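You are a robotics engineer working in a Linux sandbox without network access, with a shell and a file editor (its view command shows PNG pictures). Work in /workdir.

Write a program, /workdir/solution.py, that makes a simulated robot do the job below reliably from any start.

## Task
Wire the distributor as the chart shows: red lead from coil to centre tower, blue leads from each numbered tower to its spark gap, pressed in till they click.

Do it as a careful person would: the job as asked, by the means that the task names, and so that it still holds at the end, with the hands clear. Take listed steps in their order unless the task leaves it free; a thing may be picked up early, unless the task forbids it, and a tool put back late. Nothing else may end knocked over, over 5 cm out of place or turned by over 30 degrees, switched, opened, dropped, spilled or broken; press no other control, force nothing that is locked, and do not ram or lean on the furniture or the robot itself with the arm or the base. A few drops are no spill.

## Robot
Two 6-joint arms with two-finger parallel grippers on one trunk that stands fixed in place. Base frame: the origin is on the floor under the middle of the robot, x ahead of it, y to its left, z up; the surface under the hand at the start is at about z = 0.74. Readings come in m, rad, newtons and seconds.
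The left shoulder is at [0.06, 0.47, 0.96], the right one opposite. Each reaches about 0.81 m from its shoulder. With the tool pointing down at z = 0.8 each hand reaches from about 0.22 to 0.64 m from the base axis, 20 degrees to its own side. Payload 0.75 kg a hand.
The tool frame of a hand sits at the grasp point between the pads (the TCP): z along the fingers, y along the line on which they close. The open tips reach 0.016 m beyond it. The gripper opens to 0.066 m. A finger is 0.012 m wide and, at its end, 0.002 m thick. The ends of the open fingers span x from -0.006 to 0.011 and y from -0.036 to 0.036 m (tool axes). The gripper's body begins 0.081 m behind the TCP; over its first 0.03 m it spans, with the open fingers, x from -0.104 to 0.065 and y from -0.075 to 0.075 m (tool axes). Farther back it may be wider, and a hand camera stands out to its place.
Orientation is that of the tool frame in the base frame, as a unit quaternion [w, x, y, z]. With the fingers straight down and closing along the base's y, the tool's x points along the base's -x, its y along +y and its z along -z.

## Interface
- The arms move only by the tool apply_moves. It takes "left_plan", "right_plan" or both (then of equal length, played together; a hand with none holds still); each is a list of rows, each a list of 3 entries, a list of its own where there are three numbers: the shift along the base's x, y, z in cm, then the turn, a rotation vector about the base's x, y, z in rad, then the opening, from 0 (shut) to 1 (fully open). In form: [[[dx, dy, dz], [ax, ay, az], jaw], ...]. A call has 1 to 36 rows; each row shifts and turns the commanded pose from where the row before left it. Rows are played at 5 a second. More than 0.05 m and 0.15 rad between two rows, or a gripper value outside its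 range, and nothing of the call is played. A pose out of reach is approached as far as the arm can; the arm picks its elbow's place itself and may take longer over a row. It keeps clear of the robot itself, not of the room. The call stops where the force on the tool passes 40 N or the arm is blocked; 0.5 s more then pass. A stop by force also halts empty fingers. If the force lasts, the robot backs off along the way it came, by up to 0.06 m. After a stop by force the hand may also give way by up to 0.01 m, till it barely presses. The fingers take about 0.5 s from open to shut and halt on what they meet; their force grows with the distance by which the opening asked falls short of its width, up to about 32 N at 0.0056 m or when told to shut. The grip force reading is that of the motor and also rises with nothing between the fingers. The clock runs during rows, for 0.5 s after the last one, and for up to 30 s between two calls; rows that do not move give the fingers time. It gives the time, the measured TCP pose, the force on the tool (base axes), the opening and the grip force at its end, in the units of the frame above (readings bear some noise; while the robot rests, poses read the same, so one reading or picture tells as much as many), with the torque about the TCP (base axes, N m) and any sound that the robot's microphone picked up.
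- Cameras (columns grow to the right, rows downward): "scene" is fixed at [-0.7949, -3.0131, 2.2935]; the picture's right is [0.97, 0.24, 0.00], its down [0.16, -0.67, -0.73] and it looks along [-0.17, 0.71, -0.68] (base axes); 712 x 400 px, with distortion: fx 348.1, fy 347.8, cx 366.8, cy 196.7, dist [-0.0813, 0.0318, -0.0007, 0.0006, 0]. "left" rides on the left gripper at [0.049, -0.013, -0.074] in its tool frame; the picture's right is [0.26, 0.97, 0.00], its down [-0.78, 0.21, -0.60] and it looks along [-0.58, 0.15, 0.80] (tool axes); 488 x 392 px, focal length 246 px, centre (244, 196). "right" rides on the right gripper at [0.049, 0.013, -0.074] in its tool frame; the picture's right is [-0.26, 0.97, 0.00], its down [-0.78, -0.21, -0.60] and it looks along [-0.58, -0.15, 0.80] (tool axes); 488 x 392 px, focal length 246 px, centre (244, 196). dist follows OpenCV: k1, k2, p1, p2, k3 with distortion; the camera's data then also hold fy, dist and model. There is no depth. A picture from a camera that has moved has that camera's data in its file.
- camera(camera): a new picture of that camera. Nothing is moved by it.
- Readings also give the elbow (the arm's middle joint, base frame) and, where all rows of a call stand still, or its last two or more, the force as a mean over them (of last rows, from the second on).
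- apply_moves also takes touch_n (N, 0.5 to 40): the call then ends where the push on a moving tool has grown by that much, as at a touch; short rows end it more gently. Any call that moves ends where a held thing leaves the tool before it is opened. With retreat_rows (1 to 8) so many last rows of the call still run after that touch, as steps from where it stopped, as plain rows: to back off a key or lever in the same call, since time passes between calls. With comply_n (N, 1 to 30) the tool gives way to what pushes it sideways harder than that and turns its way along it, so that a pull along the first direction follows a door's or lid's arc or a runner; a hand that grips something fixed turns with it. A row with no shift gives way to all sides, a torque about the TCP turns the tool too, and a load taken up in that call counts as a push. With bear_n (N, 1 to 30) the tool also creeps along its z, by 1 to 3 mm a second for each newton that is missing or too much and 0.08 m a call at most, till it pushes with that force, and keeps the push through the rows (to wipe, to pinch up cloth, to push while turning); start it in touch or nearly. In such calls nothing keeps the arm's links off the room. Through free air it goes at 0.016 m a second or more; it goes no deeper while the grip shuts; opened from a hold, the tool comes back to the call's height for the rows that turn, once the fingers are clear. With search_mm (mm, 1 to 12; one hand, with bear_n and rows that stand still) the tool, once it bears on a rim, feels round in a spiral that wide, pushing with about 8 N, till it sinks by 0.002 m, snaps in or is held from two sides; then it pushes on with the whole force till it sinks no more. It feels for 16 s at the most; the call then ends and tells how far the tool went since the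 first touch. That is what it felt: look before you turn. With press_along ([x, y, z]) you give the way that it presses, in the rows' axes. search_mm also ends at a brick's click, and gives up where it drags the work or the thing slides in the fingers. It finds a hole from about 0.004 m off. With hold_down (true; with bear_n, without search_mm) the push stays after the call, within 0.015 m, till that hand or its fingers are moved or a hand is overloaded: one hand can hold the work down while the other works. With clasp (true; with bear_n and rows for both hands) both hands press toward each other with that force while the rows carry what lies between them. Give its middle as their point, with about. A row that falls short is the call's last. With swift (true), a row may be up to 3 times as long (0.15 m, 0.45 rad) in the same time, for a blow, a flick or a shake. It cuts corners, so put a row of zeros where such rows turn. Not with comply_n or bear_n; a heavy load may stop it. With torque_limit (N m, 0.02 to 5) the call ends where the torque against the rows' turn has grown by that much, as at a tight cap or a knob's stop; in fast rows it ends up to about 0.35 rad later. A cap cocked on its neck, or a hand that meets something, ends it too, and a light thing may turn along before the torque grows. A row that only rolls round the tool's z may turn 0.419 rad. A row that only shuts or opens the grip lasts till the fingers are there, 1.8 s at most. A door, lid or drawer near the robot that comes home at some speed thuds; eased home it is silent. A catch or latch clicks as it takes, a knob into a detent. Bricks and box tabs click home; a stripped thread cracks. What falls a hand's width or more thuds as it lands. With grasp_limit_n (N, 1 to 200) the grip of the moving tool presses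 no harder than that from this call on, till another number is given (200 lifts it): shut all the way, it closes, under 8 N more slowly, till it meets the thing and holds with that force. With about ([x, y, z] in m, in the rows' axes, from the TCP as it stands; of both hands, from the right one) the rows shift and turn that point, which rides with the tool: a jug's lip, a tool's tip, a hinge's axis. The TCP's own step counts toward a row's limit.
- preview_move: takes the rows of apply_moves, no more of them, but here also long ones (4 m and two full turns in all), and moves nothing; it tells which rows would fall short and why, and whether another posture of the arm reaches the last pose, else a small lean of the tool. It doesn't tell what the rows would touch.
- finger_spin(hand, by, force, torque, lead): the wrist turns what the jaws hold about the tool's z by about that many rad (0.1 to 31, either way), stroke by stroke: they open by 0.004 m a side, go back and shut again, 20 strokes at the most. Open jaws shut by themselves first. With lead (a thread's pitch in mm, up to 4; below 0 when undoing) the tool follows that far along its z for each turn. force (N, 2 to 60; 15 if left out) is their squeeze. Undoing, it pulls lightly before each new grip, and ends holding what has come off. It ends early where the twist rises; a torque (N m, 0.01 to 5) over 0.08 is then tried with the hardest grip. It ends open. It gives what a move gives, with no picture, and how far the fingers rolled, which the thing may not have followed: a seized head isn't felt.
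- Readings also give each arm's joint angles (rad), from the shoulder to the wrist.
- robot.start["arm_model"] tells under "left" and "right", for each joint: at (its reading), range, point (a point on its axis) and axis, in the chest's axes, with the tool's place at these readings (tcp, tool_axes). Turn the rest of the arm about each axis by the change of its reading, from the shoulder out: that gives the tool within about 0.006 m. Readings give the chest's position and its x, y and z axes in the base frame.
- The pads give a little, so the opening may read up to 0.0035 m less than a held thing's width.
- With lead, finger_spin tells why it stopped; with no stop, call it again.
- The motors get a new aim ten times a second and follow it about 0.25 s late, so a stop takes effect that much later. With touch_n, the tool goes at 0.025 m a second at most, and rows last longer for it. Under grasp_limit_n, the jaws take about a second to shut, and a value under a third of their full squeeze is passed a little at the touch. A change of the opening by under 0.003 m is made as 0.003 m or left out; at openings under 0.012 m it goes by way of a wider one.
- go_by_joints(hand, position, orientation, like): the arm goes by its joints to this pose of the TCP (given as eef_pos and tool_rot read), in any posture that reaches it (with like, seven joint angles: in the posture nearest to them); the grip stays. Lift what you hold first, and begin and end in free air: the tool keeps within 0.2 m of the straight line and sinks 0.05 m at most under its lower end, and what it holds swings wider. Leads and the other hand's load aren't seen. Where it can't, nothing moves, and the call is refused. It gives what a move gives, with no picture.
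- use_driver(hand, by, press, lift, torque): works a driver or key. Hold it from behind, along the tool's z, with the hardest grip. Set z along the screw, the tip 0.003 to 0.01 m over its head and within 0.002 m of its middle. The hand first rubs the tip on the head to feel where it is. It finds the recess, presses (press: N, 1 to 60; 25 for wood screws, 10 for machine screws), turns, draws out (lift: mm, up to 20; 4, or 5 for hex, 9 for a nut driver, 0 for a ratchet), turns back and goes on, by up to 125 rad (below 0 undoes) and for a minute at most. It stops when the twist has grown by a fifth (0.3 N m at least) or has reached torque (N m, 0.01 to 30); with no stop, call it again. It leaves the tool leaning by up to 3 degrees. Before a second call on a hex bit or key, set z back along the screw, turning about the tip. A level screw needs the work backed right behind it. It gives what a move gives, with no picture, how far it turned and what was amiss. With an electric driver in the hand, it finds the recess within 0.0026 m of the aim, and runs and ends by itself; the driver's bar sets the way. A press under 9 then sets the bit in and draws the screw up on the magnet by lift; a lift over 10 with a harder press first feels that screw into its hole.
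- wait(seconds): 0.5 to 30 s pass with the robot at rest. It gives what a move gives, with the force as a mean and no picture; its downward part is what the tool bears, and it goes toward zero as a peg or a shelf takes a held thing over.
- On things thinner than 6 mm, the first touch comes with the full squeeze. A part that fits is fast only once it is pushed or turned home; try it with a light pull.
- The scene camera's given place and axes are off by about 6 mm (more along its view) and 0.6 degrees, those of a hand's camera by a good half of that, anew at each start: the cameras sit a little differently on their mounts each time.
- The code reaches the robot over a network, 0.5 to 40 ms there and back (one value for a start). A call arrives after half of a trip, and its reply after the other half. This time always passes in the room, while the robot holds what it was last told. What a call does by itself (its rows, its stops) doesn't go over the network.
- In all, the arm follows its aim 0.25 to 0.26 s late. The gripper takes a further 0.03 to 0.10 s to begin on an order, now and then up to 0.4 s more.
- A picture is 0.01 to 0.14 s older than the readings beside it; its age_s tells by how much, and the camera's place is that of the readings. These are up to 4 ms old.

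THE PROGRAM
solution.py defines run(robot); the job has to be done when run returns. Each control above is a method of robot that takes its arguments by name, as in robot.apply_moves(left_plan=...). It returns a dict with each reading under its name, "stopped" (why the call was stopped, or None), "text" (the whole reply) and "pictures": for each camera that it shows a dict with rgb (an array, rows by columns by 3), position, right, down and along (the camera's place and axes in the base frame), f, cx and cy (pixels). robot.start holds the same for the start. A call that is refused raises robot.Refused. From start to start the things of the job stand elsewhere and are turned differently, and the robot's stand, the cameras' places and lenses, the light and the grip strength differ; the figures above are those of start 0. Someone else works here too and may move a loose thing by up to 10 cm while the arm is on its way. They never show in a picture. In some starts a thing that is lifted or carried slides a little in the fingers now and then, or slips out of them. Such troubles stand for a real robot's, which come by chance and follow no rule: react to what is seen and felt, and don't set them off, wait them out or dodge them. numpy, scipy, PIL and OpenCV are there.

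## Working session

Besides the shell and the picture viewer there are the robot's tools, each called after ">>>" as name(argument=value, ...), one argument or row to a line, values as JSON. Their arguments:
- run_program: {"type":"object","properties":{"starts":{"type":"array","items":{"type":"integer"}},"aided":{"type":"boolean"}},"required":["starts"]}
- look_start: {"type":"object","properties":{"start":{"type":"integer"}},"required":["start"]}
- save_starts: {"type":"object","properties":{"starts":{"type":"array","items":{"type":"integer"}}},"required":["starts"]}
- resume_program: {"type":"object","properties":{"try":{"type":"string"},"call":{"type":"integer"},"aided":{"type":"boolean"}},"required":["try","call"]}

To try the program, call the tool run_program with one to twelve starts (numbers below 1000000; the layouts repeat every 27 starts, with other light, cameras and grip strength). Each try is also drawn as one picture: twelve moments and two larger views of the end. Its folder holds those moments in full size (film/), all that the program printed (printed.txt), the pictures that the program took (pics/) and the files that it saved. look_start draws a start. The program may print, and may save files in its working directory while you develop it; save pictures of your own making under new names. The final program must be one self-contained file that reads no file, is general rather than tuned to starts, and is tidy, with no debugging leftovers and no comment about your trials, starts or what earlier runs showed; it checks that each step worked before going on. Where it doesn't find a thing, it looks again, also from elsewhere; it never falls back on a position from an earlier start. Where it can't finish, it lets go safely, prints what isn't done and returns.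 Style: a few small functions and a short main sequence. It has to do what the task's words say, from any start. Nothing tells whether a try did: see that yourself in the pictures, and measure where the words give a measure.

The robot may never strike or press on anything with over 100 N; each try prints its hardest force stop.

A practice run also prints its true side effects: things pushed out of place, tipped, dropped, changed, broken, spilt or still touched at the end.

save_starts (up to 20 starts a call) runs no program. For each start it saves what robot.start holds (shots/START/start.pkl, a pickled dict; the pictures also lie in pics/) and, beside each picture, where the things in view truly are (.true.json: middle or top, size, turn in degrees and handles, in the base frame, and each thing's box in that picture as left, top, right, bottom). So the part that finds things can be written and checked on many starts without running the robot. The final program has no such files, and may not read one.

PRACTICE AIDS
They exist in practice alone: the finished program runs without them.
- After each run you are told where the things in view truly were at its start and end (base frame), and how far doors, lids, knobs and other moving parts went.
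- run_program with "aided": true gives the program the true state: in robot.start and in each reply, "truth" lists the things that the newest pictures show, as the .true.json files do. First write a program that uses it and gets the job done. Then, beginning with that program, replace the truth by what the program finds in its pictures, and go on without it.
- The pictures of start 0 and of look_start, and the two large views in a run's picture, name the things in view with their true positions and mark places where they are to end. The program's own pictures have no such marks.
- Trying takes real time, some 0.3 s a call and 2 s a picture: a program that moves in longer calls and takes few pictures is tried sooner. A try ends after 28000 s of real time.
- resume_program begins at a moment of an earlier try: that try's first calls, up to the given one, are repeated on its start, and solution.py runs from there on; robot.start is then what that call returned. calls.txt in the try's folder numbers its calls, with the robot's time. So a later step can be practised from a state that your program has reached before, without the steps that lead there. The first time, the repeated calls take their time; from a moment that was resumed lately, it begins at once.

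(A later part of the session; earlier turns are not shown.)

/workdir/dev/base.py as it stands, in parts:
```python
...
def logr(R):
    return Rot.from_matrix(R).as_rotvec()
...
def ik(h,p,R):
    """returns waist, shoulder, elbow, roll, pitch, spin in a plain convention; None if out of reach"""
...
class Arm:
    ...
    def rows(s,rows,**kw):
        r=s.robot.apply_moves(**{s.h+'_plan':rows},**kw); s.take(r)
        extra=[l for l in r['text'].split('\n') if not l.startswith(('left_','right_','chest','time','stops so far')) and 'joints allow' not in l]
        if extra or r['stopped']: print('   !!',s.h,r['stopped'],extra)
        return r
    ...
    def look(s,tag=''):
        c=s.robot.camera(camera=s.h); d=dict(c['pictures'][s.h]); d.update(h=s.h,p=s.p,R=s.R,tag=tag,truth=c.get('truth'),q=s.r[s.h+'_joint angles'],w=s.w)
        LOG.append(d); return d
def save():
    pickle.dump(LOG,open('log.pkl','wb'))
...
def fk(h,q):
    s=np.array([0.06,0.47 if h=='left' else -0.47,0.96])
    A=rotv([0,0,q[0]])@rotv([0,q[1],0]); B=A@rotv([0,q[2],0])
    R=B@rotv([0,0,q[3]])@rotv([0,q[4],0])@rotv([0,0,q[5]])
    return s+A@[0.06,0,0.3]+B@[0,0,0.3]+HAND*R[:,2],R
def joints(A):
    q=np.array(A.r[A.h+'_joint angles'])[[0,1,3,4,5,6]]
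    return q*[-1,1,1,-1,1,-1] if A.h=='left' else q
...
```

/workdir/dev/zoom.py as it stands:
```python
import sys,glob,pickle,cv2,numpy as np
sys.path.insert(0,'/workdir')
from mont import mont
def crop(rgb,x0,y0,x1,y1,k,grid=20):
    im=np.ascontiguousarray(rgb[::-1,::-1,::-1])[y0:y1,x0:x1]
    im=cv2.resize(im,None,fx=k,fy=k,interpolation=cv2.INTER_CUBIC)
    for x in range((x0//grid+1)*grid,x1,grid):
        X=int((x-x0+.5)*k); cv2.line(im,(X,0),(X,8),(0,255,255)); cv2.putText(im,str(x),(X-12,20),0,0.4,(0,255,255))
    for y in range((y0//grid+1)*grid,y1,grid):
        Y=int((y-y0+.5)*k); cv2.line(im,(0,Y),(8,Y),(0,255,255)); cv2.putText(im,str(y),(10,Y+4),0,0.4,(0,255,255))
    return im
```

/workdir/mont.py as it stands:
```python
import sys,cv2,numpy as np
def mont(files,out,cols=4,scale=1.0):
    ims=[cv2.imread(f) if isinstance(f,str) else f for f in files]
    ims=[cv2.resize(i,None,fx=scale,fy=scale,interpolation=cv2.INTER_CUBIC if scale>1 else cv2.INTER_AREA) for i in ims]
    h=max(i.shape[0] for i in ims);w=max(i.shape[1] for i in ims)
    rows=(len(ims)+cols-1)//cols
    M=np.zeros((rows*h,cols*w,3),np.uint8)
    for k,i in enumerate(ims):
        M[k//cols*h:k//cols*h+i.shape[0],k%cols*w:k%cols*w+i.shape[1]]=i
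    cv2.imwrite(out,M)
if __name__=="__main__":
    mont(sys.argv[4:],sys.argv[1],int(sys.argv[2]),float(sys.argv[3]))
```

View /workdir/pics/a.png

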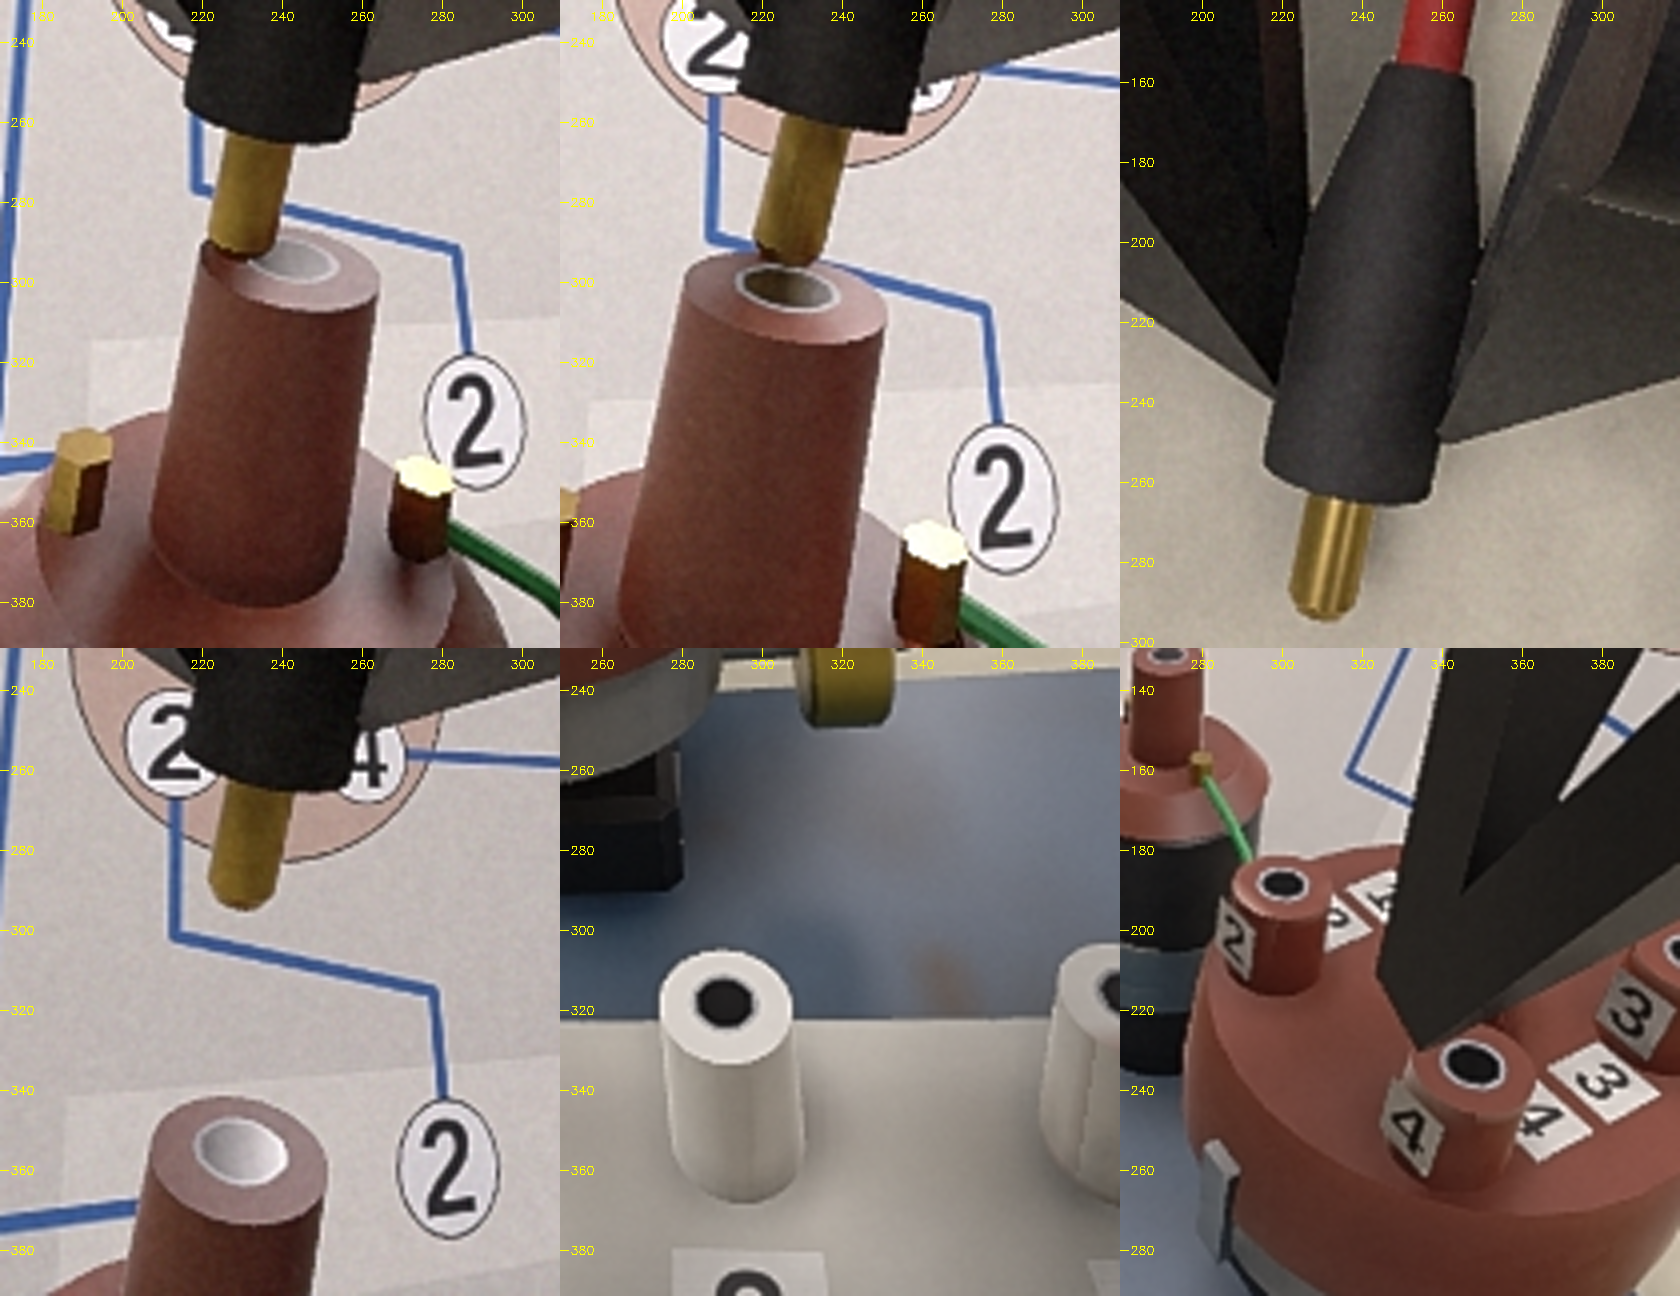

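```bash
cd /workdir; cat >> dev/base.py <<'E'
def jac(h,q):
    p,R=fk(h,q); J=np.zeros((6,6))
    for j in range(6):
        d=np.zeros(6); d[j]=1e-5; p1,R1=fk(h,q+d); J[:,j]=np.r_[p1-p,logr(R1@R.T)]/1e-5
    return J
E
python3 - <<'E'
import sys; sys.path.insert(0,'dev')
from base import *
E=[];T=[];SH=[]
for d in ('runs/008_start4','runs/008_start5'):
    o=pickle.load(open(d+'/fr.pkl','rb'))
    for s in range(3):
        O=o[36*s:36*s+36]
        e=np.array([x[0]-x[1] for x in O]); t=np.array([-jac('left',x[1]).T@np.r_[x[4],x[5]] for x in O])
        E.append(e-e.mean(0));T.append(t-t.mean(0)); print('mean tau',t.mean(0),'e',e.mean(0))
        print('ik-q',np.std([x[2]-x[1] for x in O],0))
E=np.vstack(E);T=np.vstack(T)
print('K',(E*T).sum(0)/(E*E).sum(0),'corr',(E*T).sum(0)/np.sqrt((E*E).sum(0)*(T*T).sum(0)))
q0=np.array([-0.88,0.585,1.438,1.03,0.565,-1.358]);q1=np.array([-0.881,0.609,1.438,1.187,0.534,-1.508])
p,R=fk('left',q0-[0,.022,.006,0,0,0]); c0=ik('left',p,R); c1=ik('left',p-[0,0,0.04],R)
de=(c1-c0)-(q1-q0); print(c1-c0,q1-q0,de)
t=-jac('left',q1).T@np.r_[-3.5,1.5,19.5,0,0,0]; print(t,t/de)
print(jac('left',q0)[:3])
print(np.unique(np.array([x[1][0] for x in O])))
E
```

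```text
mean tau [ 0.1025 -0.2424  0.0481  0.0102  0.1147 -0.0019] e [-0.0005 -0.0231 -0.0067  0.0039 -0.0003 -0.0021]
ik-q [0.0007 0.0007 0.0009 0.0019 0.0011 0.002 ]
mean tau [ 0.0091 -0.1977 -0.1574  0.0043 -0.0594 -0.0009] e [ 0.0003 -0.0211 -0.0059 -0.0001 -0.0028 -0.0002]
ik-q [0.0007 0.0006 0.0011 0.0023 0.0016 0.0028]
mean tau [ 0.0137 -0.1024  0.0209  0.0033  0.0848 -0.0043] e [-0.0004 -0.0174 -0.0037 -0.0014  0.0007 -0.0003]
ik-q [0.0007 0.0007 0.001  0.001  0.0011 0.0009]
mean tau [-0.0416 -0.1886 -0.184   0.0387 -0.0664  0.0013] e [-0.0003 -0.0203 -0.007   0.006  -0.0011 -0.0038]
ik-q [0.0006 0.0009 0.0013 0.0023 0.0015 0.0025]
mean tau [-0.126  -0.2381 -0.132  -0.01   -0.0386  0.0078] e [-0.     -0.0213 -0.0046  0.0007 -0.0038 -0.0011]
ik-q [0.0008 0.0006 0.0014 0.002  0.0017 0.0026]
mean tau [-0.0737 -0.108   0.1477 -0.0296  0.163   0.004 ] e [ 0.0002 -0.0186 -0.0041 -0.0015  0.002  -0.0011]
ik-q [0.0007 0.0008 0.001  0.0009 0.0011 0.001 ]
K [-17.1137  13.2703 120.5428   6.547  -57.2405   2.7399] corr [-0.1472  0.379   0.855   0.2691 -0.5209  0.4026]
[ 0.      0.0628  0.0359  0.1463 -0.0446 -0.1707] [-0.001  0.024  0.     0.157 -0.031 -0.15 ] [ 0.001   0.0388  0.0359 -0.0107 -0.0136 -0.0207]
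[ 0.7678 12.0175  6.9947 -1.4229  0.0796  0.    ] [767.7845 309.834  194.9363 132.8458  -5.8411  -0.    ]
[[ 0.4143 -0.0239 -0.1621  0.068   0.026   0.    ]
 [ 0.4616  0.0289  0.1961  0.0042  0.1958  0.    ]
 [ 0.     -0.6134 -0.3977  0.0826 -0.0314  0.    ]]
[-0.452 -0.45  -0.447 -0.445 -0.442 -0.44  -0.438 -0.436 -0.435 -0.433 -0.429 -0.428 -0.426 -0.424 -0.422 -0.421 -0.419 -0.417 -0.415 -0.414 -0.412 -0.41 ]
```

```bash
cd /workdir; cat >> dev/base.py <<'E'
BAND=np.array([0.003,0.015,0.007,0.003,0.003,0.003]); SAG=np.array([0,0.022,0.006,0,0,0])
STIFF=np.array([300,310,220,130,130,130.])
class Fine:
    def __init__(s,A,e=None):
        s.A=A; s.e=np.zeros(6) if e is None else np.array(e,float)
    def raw(s,dqs,**kw):
        A=s.A; q=joints(A); qc=q-SAG+s.e; rows=[]; a=fk(A.h,qc); tot=np.zeros(6)
        for dq in dqs:
            tot+=dq; b=fk(A.h,qc+tot); rows.append([list((b[0]-a[0])*100),list(logr(b[1]@a[1].T)),A.jaw]); a=b
        r=A.rows(rows,**kw); s.e=s.e+tot-(joints(A)-q); return r
    def move(s,dq,n=2):
        dq=np.array(dq,float); s.e=np.clip(s.e,-BAND,BAND)
        c=dq+np.where(np.abs(dq)>3e-4,BAND*np.sign(dq)-s.e,0)
        return s.raw([c/n]*n)
    def shift(s,d,off=np.zeros(3)):
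        A=s.A; q=joints(A); J=jac(A.h,q); Jp=J[:3]+np.cross(J[3:].T,off).T
        dq=np.zeros(6); dq[:3]=np.linalg.solve(Jp[:,:3],d); return s.move(dq)
E
cat > dev/e3.py <<'E'
K=np.array([0.5294,0.0539,0.8849])
def boot(r):
    B=[t for t in r['truth'] if t['name']=='lead boot' and t['centre'][2]>0.885]
    return np.array(B[0]['centre']) if B else None
def run(robot):
    L=Arm(robot,'left');Rr=Arm(robot,'right')
    L.look('a'); F=Fine(L,[-.003,.015,.007,0,0,0]); r=F.shift([0,0,0.002]); print(r['truth'])
    for off in ([0,0],[1.5,0],[-1.5,0],[0,1.5],[0,-1.5],[3,0],[-3,0],[0,3],[0,-3]):
        tgt=K+np.r_[np.array(off)/1000,0.027+0.004]
        for k in range(4):
            d=tgt-boot(r)
            if np.abs(d[:2]).max()<0.0008 and abs(d[2])<0.002: break
            p=L.p; r=F.shift(d); print('   want',d*1000,'got',(L.p-p)*1000,'true',(boot(r)-K)*1000)
        L.look(f'hover {off}')
        p=L.p; r=F.move([0,0.012/0.61,0,0,0,0],4); print(off,'down',(L.p-p)*1000,(boot(r)-K)*1000,L.F,F.e)
        L.look(f'down {off}')
        e=F.e.copy(); r=F.raw([np.array([0,-BAND[1]-e[1]-(p[2]-L.p[2])/0.61,0,0,0,0])/2]*2); print('   up',(L.p-p)*1000,(boot(r)-K)*1000,L.F,F.e)
    save()
E
cat dev/base.py dev/e3.py > solution.py
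```

```text
(no output)
```

>>> resume_program(
  try="006_start4",
  call=31,
  aided=true,
)

```text
start 4: the program ran to its end; ended at 78 s after 67 calls; force stops 0; side effects: wj lead a is still touched; picture: runs/010_start4/film.png
truly, at the start (base frame, m): red ignition lead middle [0.457, 0.191, 0.744]; lead boot middle [0.349, 0.186, 0.748], turned -75.0 degrees; lead boot middle [0.361, 0.143, 0.748], turned -75.0 degrees; blue ignition lead middle [0.467, 0.293, 0.744]; lead boot middle [0.343, 0.302, 0.748], turned -84.0 degrees; lead boot middle [0.347, 0.258, 0.748], turned -84.0 degrees; blue ignition lead middle [0.488, -0.337, 0.744]; lead boot middle [0.381, -0.276, 0.748], turned -110.0 degrees; lead boot middle [0.366, -0.317, 0.748], turned -110.0 degrees; blue ignition lead middle [0.484, -0.426, 0.744]; lead boot middle [0.367, -0.384, 0.748], turned -100.0 degrees; lead boot middle [0.36, -0.427, 0.748], turned -100.0 degrees; blue ignition lead middle [0.557, -0.509, 0.744]; lead boot middle [0.436, -0.48, 0.748], turned -93.0 degrees; lead boot middle [0.434, -0.524, 0.748], turned -93.0 degrees
truly, at the end (base frame, m): red ignition lead middle [0.522, 0.001, 1.002]; lead boot middle [0.531, 0.05, 0.92], turned -106.0 degrees; lead boot middle [0.522, 0.004, 0.885], turned -105.0 degrees; blue ignition lead middle [0.467, 0.293, 0.744]; lead boot middle [0.343, 0.302, 0.748], turned -84.0 degrees; lead boot middle [0.347, 0.258, 0.748], turned -84.0 degrees; blue ignition lead middle [0.488, -0.337, 0.744]; blue ignition lead middle [0.484, -0.426, 0.744]; blue ignition lead middle [0.557, -0.509, 0.744]; wiring chart middle [0.721, 0.026, 0.873], turned -74.0 degrees
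3  2.6 -0.1] true [ 0.6  1.1 33.1]
   want [-0.6  0.4 -2.1] got [-1.   1.4 -2.3] true [-0.4  3.1 31.1]
   want [ 0.4 -1.6 -0.1] got [-0.2 -1.7 -0.1] true [-0.4  1.1 31.1]
[0, 1.5] down [ 0.4 -1.4 -6.5] [ 0.6  0.1 25.1] [0.3 0.4 1. ] [ 0.001   0.0207 -0.003  -0.012   0.      0.016 ]
   up [ 0.1 -2.8  1.1] [-0.4 -1.9 32.1] [ 2.9 -2.9 -1.8] [ 0.002  -0.0147 -0.002  -0.012  -0.002   0.019 ]
[0, -1.5] down [-0.6  0.1 -5.9] [-0.4 -0.9 27.1] [-1.9  2.5  4.5] [ 0.002   0.0257 -0.003  -0.005   0.      0.    ]
   up [-0.9  0.2 -1.5] [-1.4 -1.9 31.1] [ 1.  -1.7 -2.1] [ 0.002  -0.0157 -0.003   0.007   0.     -0.009 ]
   want [ 4.4  1.9 -0.1] got [2.5 2.  1. ] true [ 1.6  1.1 32.1]
   want [ 1.4 -1.1 -1.1] got [ 1.3 -1.4 -2.5] true [ 2.6 -0.9 29.1]
   want [0.4 0.9 1.9] got [ 1.1  1.4 -0.2] true [ 3.6  0.1 29.1]
[3, 0] down [ 0.3  0.7 -2.4] [ 3.6  2.1 27.1] [-3.8  3.7  8.5] [ 0.0024  0.0317  0.005  -0.008  -0.003   0.    ]
   up [ 0.4  0.9 -1.9] [ 4.6  2.1 27.1] [ 2.8 -2.3 -2.3] [ 0.0014 -0.0189  0.005  -0.004  -0.003   0.002 ]
   want [-7.6 -2.1  3.9] got [-7.9 -5.5  8. ] true [-3.4 -3.9 35.1]
   want [ 0.4  3.9 -4.1] got [-1.4  2.5 -5. ] true [-5.4 -1.9 30.1]
   want [2.4 1.9 0.9] got [ 2.1  3.1 -1.4] true [-3.4  1.1 29.1]
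   want [ 0.4 -1.1  1.9] got [ 0.4 -0.3  1.2] true [-2.4  1.1 30.1]
[-3, 0] down [-0.4 -1.3 -3. ] [-2.4  0.1 27.1] [-5.1  6.   7.2] [ 0.001   0.0257 -0.005  -0.01   -0.001  -0.001 ]
   up [-0.4 -1.  -0.6] [-3.4  0.1 29.1] [ 0.5 -0.5 -2.8] [-0.001  -0.0149 -0.003   0.002  -0.001  -0.011 ]
   want [3.4 2.9 1.9] got [5.2 3.7 5.9] true [ 2.6  4.1 35.1]
   want [-2.6 -1.1 -4.1] got [-1.3  0.9 -2.4] true [ 0.6  5.1 33.1]
   want [-0.6 -2.1 -2.1] got [-1.1 -0.7 -2.7] true [-0.4  4.1 30.1]
   want [ 0.4 -1.1  0.9] got [ 0.3 -2.8  0.3] true [ 0.6  2.1 30.1]
[0, 3] down [ 0.2 -1.6 -6.9] [ 0.6  0.1 24.1] [-0.7  2.6  2.7] [ 0.0004  0.0207  0.0017 -0.006   0.006   0.004 ]
   up [-0.1 -2.3 -2.7] [ 0.6 -0.9 28.1] [ 2.6 -3.2 -1.2] [ 0.0014 -0.0233  0.0087  0.003  -0.001   0.008 ]
   want [-0.6 -2.1  2.9] got [-1.4 -4.2  4.9] true [-1.4 -4.9 33.1]
   want [ 1.4  1.9 -2.1] got [ 0.6  3.4 -3.7] true [-0.4 -1.9 29.1]
   want [ 0.4 -1.1  1.9] got [-0.2 -0.1  2.6] true [-1.4 -1.9 31.1]
   want [ 1.4 -1.1 -0.1] got [ 1.9 -1.5  3.8] true [ 0.6 -2.9 36.1]
[0, -3] down [-0.1 -0.3 -8.4] [ 0.6 -3.9 27.1] [-4.6  4.5  3.2] [ 0.003   0.0187 -0.0008  0.007   0.001  -0.013 ]
   up [ 0.8 -0.1 -0.4] [ 1.6 -3.9 35.1] [ 2.7 -4.2 -2.7] [ 0.002  -0.0168 -0.0008  0.007  -0.001  -0.007 ]
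```

```bash
cd /workdir; d=$(ls -d runs/* | tail -1); tail -n +2 $d/printed.txt | cut -c1-200 | head -40; python3 - <<'E'
import sys; sys.path.insert(0,'dev')
from zoom import *
a=pickle.load(open(sorted(glob.glob('runs/*'))[-1]+'/log.pkl','rb'))
mont([crop(x['rgb'],190,240,280,340,2.4) for x in a[1::2]+a[2::2]],'pics/a.png',9)
E
```

```text
   want [-0.6 -5.1  0.9] got [ 1.3 -3.5  3.2] true [ 2.6  1.1 33.1]
   want [-2.6 -1.1 -2.1] got [-2.8 -1.2 -2.6] true [-0.4  0.1 31.1]
[0, 0] down [ 0.6 -0.6 -7.3] [ 0.6  0.1 24.1] [-1.1  1.2  5.1] [-0.0014  0.0187  0.0098  0.004   0.004  -0.006 ]
   up [ 0.   0.  -3.2] [-0.4  0.1 27.1] [ 4.3 -4.6 -1.8] [-0.0014 -0.018   0.0068  0.008   0.004  -0.011 ]
   want [ 1.9 -0.1  3.9] got [ 1.5 -2.   4.3] true [ 1.6 -1.9 32.1]
   want [-0.1  1.9 -1.1] got [1.  2.4 0.8] true [ 2.6  1.1 33.1]
   want [-1.1 -1.1 -2.1] got [ 0.   0.2 -0.5] true [ 2.6  1.1 32.1]
   want [-1.1 -1.1 -1.1] got [-1.1 -1.1 -0.9] true [ 1.6  0.1 31.1]
[1.5, 0] down [-1.  -0.4 -8.1] [ 0.6  0.1 23.1] [-1.8  2.3  5.5] [-0.001   0.0207  0.0037  0.007   0.005  -0.02  ]
   up [-0.4  0.3  0.3] [ 0.6  0.1 31.1] [ 3.4 -4.2 -0.9] [-0.003  -0.0143  0.0027  0.006   0.001  -0.004 ]
   want [-2.1 -0.1 -0.1] got [-1.4  1.9 -2.6] true [-0.4  2.1 29.1]
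   want [-1.1 -2.1  1.9] got [-2.2 -2.4  1.1] true [-3.4  0.1 30.1]
   want [ 1.9 -0.1  0.9] got [1.9 0.9 0.2] true [-1.4  1.1 30.1]
   want [-0.1 -1.1  0.9] got [-0.9 -2.4  0.2] true [-1.4 -1.9 30.1]
[-1.5, 0] down [ 0.3 -1.2 -3.5] [-1.4 -2.9 27.1] [-6.7  6.4  7.4] [ 0.0007  0.0257  0.0063  0.007  -0.005  -0.019 ]
   up [ 0.4 -1.3 -3.2] [-1.4 -2.9 27.1] [ 0.   0.  -1.7] [ 0.0007 -0.0207  0.0083  0.014  -0.005  -0.023 ]
   want [1.4 4.4 3.9] got [2.1 2.  6.5] true [ 0.6 -0.9 33.1]
   want [-0.6  2.4 -2.1] got [ 0.3  2.6 -0.1] true [ 0.6  1.1 33.1]
   want [-0.6  0.4 -2.1] got [-1.   1.4 -2.3] true [-0.4  3.1 31.1]
   want [ 0.4 -1.6 -0.1] got [-0.2 -1.7 -0.1] true [-0.4  1.1 31.1]
[0, 1.5] down [ 0.4 -1.4 -6.5] [ 0.6  0.1 25.1] [0.3 0.4 1. ] [ 0.001   0.0207 -0.003  -0.012   0.      0.016 ]
   up [ 0.1 -2.8  1.1] [-0.4 -1.9 32.1] [ 2.9 -2.9 -1.8] [ 0.002  -0.0147 -0.002  -0.012  -0.002   0.019 ]
[0, -1.5] down [-0.6  0.1 -5.9] [-0.4 -0.9 27.1] [-1.9  2.5  4.5] [ 0.002   0.0257 -0.003  -0.005   0.      0.    ]
   up [-0.9  0.2 -1.5] [-1.4 -1.9 31.1] [ 1.  -1.7 -2.1] [ 0.002  -0.0157 -0.003   0.007   0.     -0.009 ]
   want [ 4.4  1.9 -0.1] got [2.5 2.  1. ] true [ 1.6  1.1 32.1]
   want [ 1.4 -1.1 -1.1] got [ 1.3 -1.4 -2.5] true [ 2.6 -0.9 29.1]
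   want [0.4 0.9 1.9] got [ 1.1  1.4 -0.2] true [ 3.6  0.1 29.1]
[3, 0] down [ 0.3  0.7 -2.4] [ 3.6  2.1 27.1] [-3.8  3.7  8.5] [ 0.0024  0.0317  0.005  -0.008  -0.003   0.    ]
   up [ 0.4  0.9 -1.9] [ 4.6  2.1 27.1] [ 2.8 -2.3 -2.3] [ 0.0014 -0.0189  0.005  -0.004  -0.003   0.002 ]
   want [-7.6 -2.1  3.9] got [-7.9 -5.5  8. ] true [-3.4 -3.9 35.1]
   want [ 0.4  3.9 -4.1] got [-1.4  2.5 -5. ] true [-5.4 -1.9 30.1]
   want [2.4 1.9 0.9] got [ 2.1  3.1 -1.4] true [-3.4  1.1 29.1]
   want [ 0.4 -1.1  1.9] got [ 0.4 -0.3  1.2] true [-2.4  1.1 30.1]
[-3, 0] down [-0.4 -1.3 -3. ] [-2.4  0.1 27.1] [-5.1  6.   7.2] [ 0.001   0.0257 -0.005  -0.01   -0.001  -0.001 ]
   up [-0.4 -1.  -0.6] [-3.4  0.1 29.1] [ 0.5 -0.5 -2.8] [-0.001  -0.0149 -0.003   0.002  -0.001  -0.011 ]
   want [3.4 2.9 1.9] got [5.2 3.7 5.9] true [ 2.6  4.1 35.1]
   want [-2.6 -1.1 -4.1] got [-1.3  0.9 -2.4] true [ 0.6  5.1 33.1]
   want [-0.6 -2.1 -2.1] got [-1.1 -0.7 -2.7] true [-0.4  4.1 30.1]
   want [ 0.4 -1.1  0.9] got [ 0.3 -2.8  0.3] true [ 0.6  2.1 30.1]
[0, 3] down [ 0.2 -1.6 -6.9] [ 0.6  0.1 24.1] [-0.7  2.6  2.7] [ 0.0004  0.0207  0.0017 -0.006   0.006   0.004 ]
```

View /workdir/pics/a.png

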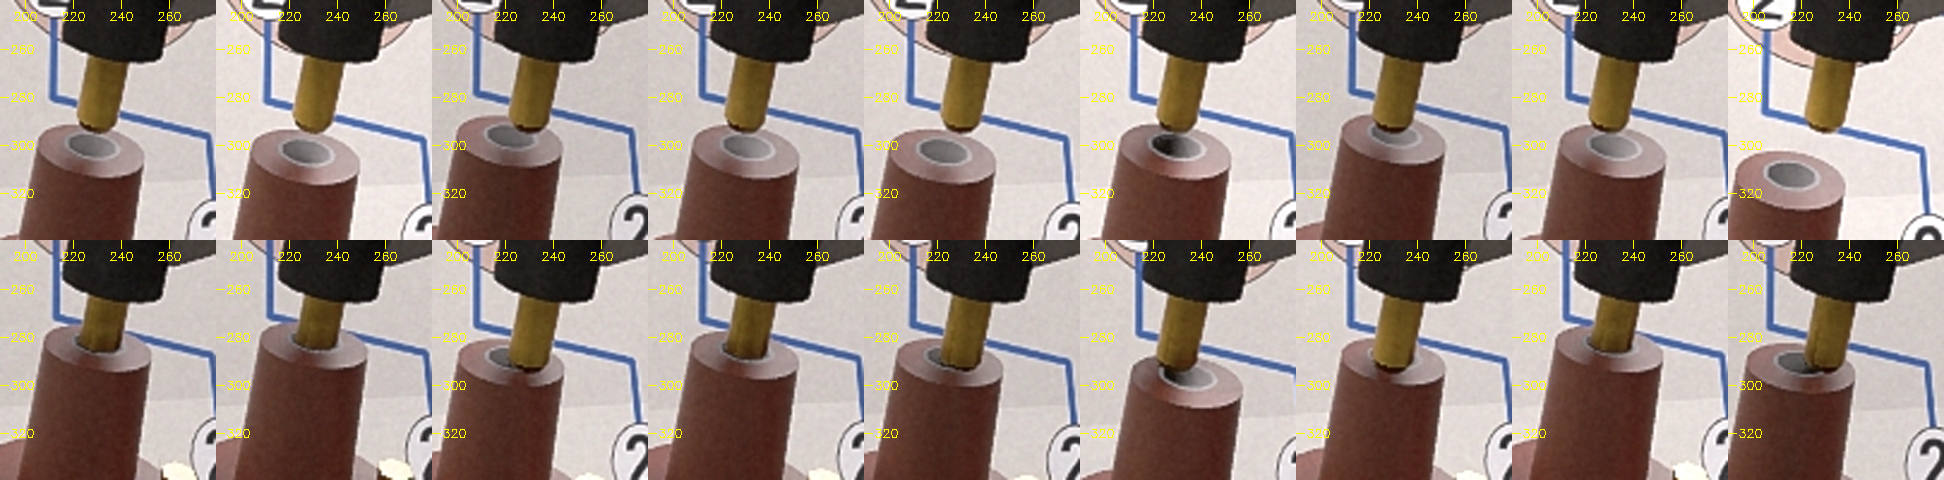

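```bash
cd /workdir && ls && ls dev runs && cat dev/base.py
```

```text
dev
mont.py
pics
runs
shots
solution.py
start0
dev:
ba.py
base.py
e1.py
e2.py
e3.py
e4.py
kin.py
show.py
zoom.py

runs:
003_start0
004_start4
005_start4
006_start4
007_start4
008_start4
008_start5
008_start6
009_start4
010_start4
import numpy as np, cv2, pickle, time
from scipy.spatial.transform import Rotation as Rot
np.set_printoptions(precision=4, suppress=True, linewidth=170)
DOWN = np.diag([-1.0, 1.0, -1.0])
def rotv(v):
    return cv2.Rodrigues(np.asarray(v, float))[0]
def logr(R):
    return Rot.from_matrix(R).as_rotvec()
def toolR(yaw, pitch, roll=0):
    return rotv([0, 0, np.radians(yaw)]) @ rotv([0, np.radians(pitch), 0]) @ DOWN @ rotv([0, 0, np.radians(roll)])
def pose(r, h):
    q = r[h + '_tool_rot']
    return np.array(r[h + '_eef_pos'], float), Rot.from_quat([q[1], q[2], q[3], q[0]]).as_matrix()
UP=np.hypot(0.06,0.3); FORE=0.3; HAND=0.2
def ik(h,p,R):
    """returns waist, shoulder, elbow, roll, pitch, spin in a plain convention; None if out of reach"""
    s=np.array([0.06,0.47 if h=='left' else -0.47,0.96])
    w=np.array(p)-HAND*R[:,2]-s
    d=np.linalg.norm(w)
    if d>UP+FORE-0.004: return None
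    q0=np.arctan2(w[1],w[0])
    a=np.arccos((UP**2+d*d-FORE**2)/(2*UP*d)); b=np.arccos((UP**2+FORE**2-d*d)/(2*UP*FORE))
    lean=np.pi/2-np.arcsin(w[2]/d)-a
    q1=lean-np.arctan2(0.06,0.3); q2=np.pi-b+np.arctan2(0.06,0.3)
    M=(rotv([0,0,q0])@rotv([0,q1+q2,0])).T@R
    q4=np.arccos(np.clip(M[2,2],-1,1)); q3=np.arctan2(M[1,2],M[0,2]); q5=np.arctan2(M[2,1],-M[2,0])
    return np.array([q0,q1,q2,q3,q4,q5])
LOG=[]
class Arm:
    def __init__(s,robot,h):
        s.robot=robot; s.h=h; s.take(robot.start if h+'_eef_pos' in robot.start else robot.wait(seconds=0.5)); s.jaw=min(1,s.r[h+'_width']/0.066)
        if s.r[h+'_grip_force']>3: s.jaw=0
    def take(s,r):
        s.r=r; s.p,s.R=pose(r,s.h); s.F=np.array(r[s.h+'_contact_force']); s.w=r[s.h+'_width']
    def rows(s,rows,**kw):
        r=s.robot.apply_moves(**{s.h+'_plan':rows},**kw); s.take(r)
        extra=[l for l in r['text'].split('\n') if not l.startswith(('left_','right_','chest','time','stops so far')) and 'joints allow' not in l]
        if extra or r['stopped']: print('   !!',s.h,r['stopped'],extra)
        return r
    def step(s,d,w=(0,0,0),jaw=None,v=0.03,rest=0,**kw):
        if jaw is not None: s.jaw=jaw
        d=np.array(d,float);w=np.array(w,float)
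        n=int(max(np.linalg.norm(d)/v,np.linalg.norm(w)/0.12))+1
        rows=[[list(d*100/n),list(w/n),s.jaw]]*n+[[[0,0,0],[0,0,0],s.jaw]]*rest
        while rows:
            r=s.rows(rows[:36],**kw); rows=rows[36:]
        return r
    def go(s,p,R=None,jaw=None,it=1,**kw):
        R=s.R if R is None else R
        if ik(s.h,p,R) is None: print('unreachable',p)
        for _ in range(it):
            r=s.step(np.array(p)-s.p,logr(R@s.R.T),jaw,**kw)
        return r
    def look(s,tag=''):
        c=s.robot.camera(camera=s.h); d=dict(c['pictures'][s.h]); d.update(h=s.h,p=s.p,R=s.R,tag=tag,truth=c.get('truth'),q=s.r[s.h+'_joint angles'],w=s.w)
        LOG.append(d); return d
def save():
    pickle.dump(LOG,open('log.pkl','wb'))
CAMP={'left':np.array([0.0485,-0.013,-0.074]),'right':np.array([0.0485,0.0123,-0.0747])}
def fk(h,q):
    s=np.array([0.06,0.47 if h=='left' else -0.47,0.96])
    A=rotv([0,0,q[0]])@rotv([0,q[1],0]); B=A@rotv([0,q[2],0])
    R=B@rotv([0,0,q[3]])@rotv([0,q[4],0])@rotv([0,0,q[5]])
    return s+A@[0.06,0,0.3]+B@[0,0,0.3]+HAND*R[:,2],R
def joints(A):
    q=np.array(A.r[A.h+'_joint angles'])[[0,1,3,4,5,6]]
    return q*[-1,1,1,-1,1,-1] if A.h=='left' else q
def jgo(A,p,R,flip=False,**kw):
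    q0=joints(A); q1=ik(A.h,p,R)
    if flip: q1=q1*[1,1,1,1,-1,1]-np.pi*np.array([0,0,0,np.sign(q1[3]),0,np.sign(q1[5])])
    print('jgo',q0,q1)
    n=int(np.abs(q1-q0).max()/0.07)+2
    P=[fk(A.h,q0+(q1-q0)*t) for t in np.linspace(0,1,n)]
    rows=[[list((b[0]-a[0])*100),list(logr(b[1]@a[1].T)),A.jaw] for a,b in zip(P,P[1:])]
    while rows:
        A.rows(rows[:36]); rows=rows[36:]
    A.go(p,R)
def watch(A,target,yaw,pitch,dist):
    R=toolR(yaw,pitch); s=1 if A.h=='left' else -1
    v=np.array([-0.42,0.12*s,0.9]); v/=np.linalg.norm(v)
    return np.array(target)-R@(v*dist+CAMP[A.h]),R
def st(A,tag=''):
    print(tag,A.h,'t',A.r['time'],A.p,'F',A.F,'w',A.w,'g',A.r[A.h+'_grip_force'],'q',joints(A))

def tb(d):
    print('   truth',[(t['centre'],t.get('tilt'),t.get('yaw')) for t in d['truth'] or [] if t['name']=='lead boot' and t['centre'][2]>0.77])
def jac(h,q):
    p,R=fk(h,q); J=np.zeros((6,6))
    for j in range(6):
        d=np.zeros(6); d[j]=1e-5; p1,R1=fk(h,q+d); J[:,j]=np.r_[p1-p,logr(R1@R.T)]/1e-5
    return J
BAND=np.array([0.003,0.015,0.007,0.003,0.003,0.003]); SAG=np.array([0,0.022,0.006,0,0,0])
STIFF=np.array([300,310,220,130,130,130.])
class Fine:
    def __init__(s,A,e=None):
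        s.A=A; s.e=np.zeros(6) if e is None else np.array(e,float)
    def raw(s,dqs,**kw):
        A=s.A; q=joints(A); qc=q-SAG+s.e; rows=[]; a=fk(A.h,qc); tot=np.zeros(6)
        for dq in dqs:
            tot+=dq; b=fk(A.h,qc+tot); rows.append([list((b[0]-a[0])*100),list(logr(b[1]@a[1].T)),A.jaw]); a=b
        r=A.rows(rows,**kw); s.e=s.e+tot-(joints(A)-q); return r
    def move(s,dq,n=2):
        dq=np.array(dq,float); s.e=np.clip(s.e,-BAND,BAND)
        c=dq+np.where(np.abs(dq)>3e-4,BAND*np.sign(dq)-s.e,0)
        return s.raw([c/n]*n)
    def shift(s,d,off=np.zeros(3)):
        A=s.A; q=joints(A); J=jac(A.h,q); Jp=J[:3]+np.cross(J[3:].T,off).T
        dq=np.zeros(6); dq[:3]=np.linalg.solve(Jp[:,:3],d); return s.move(dq)
```

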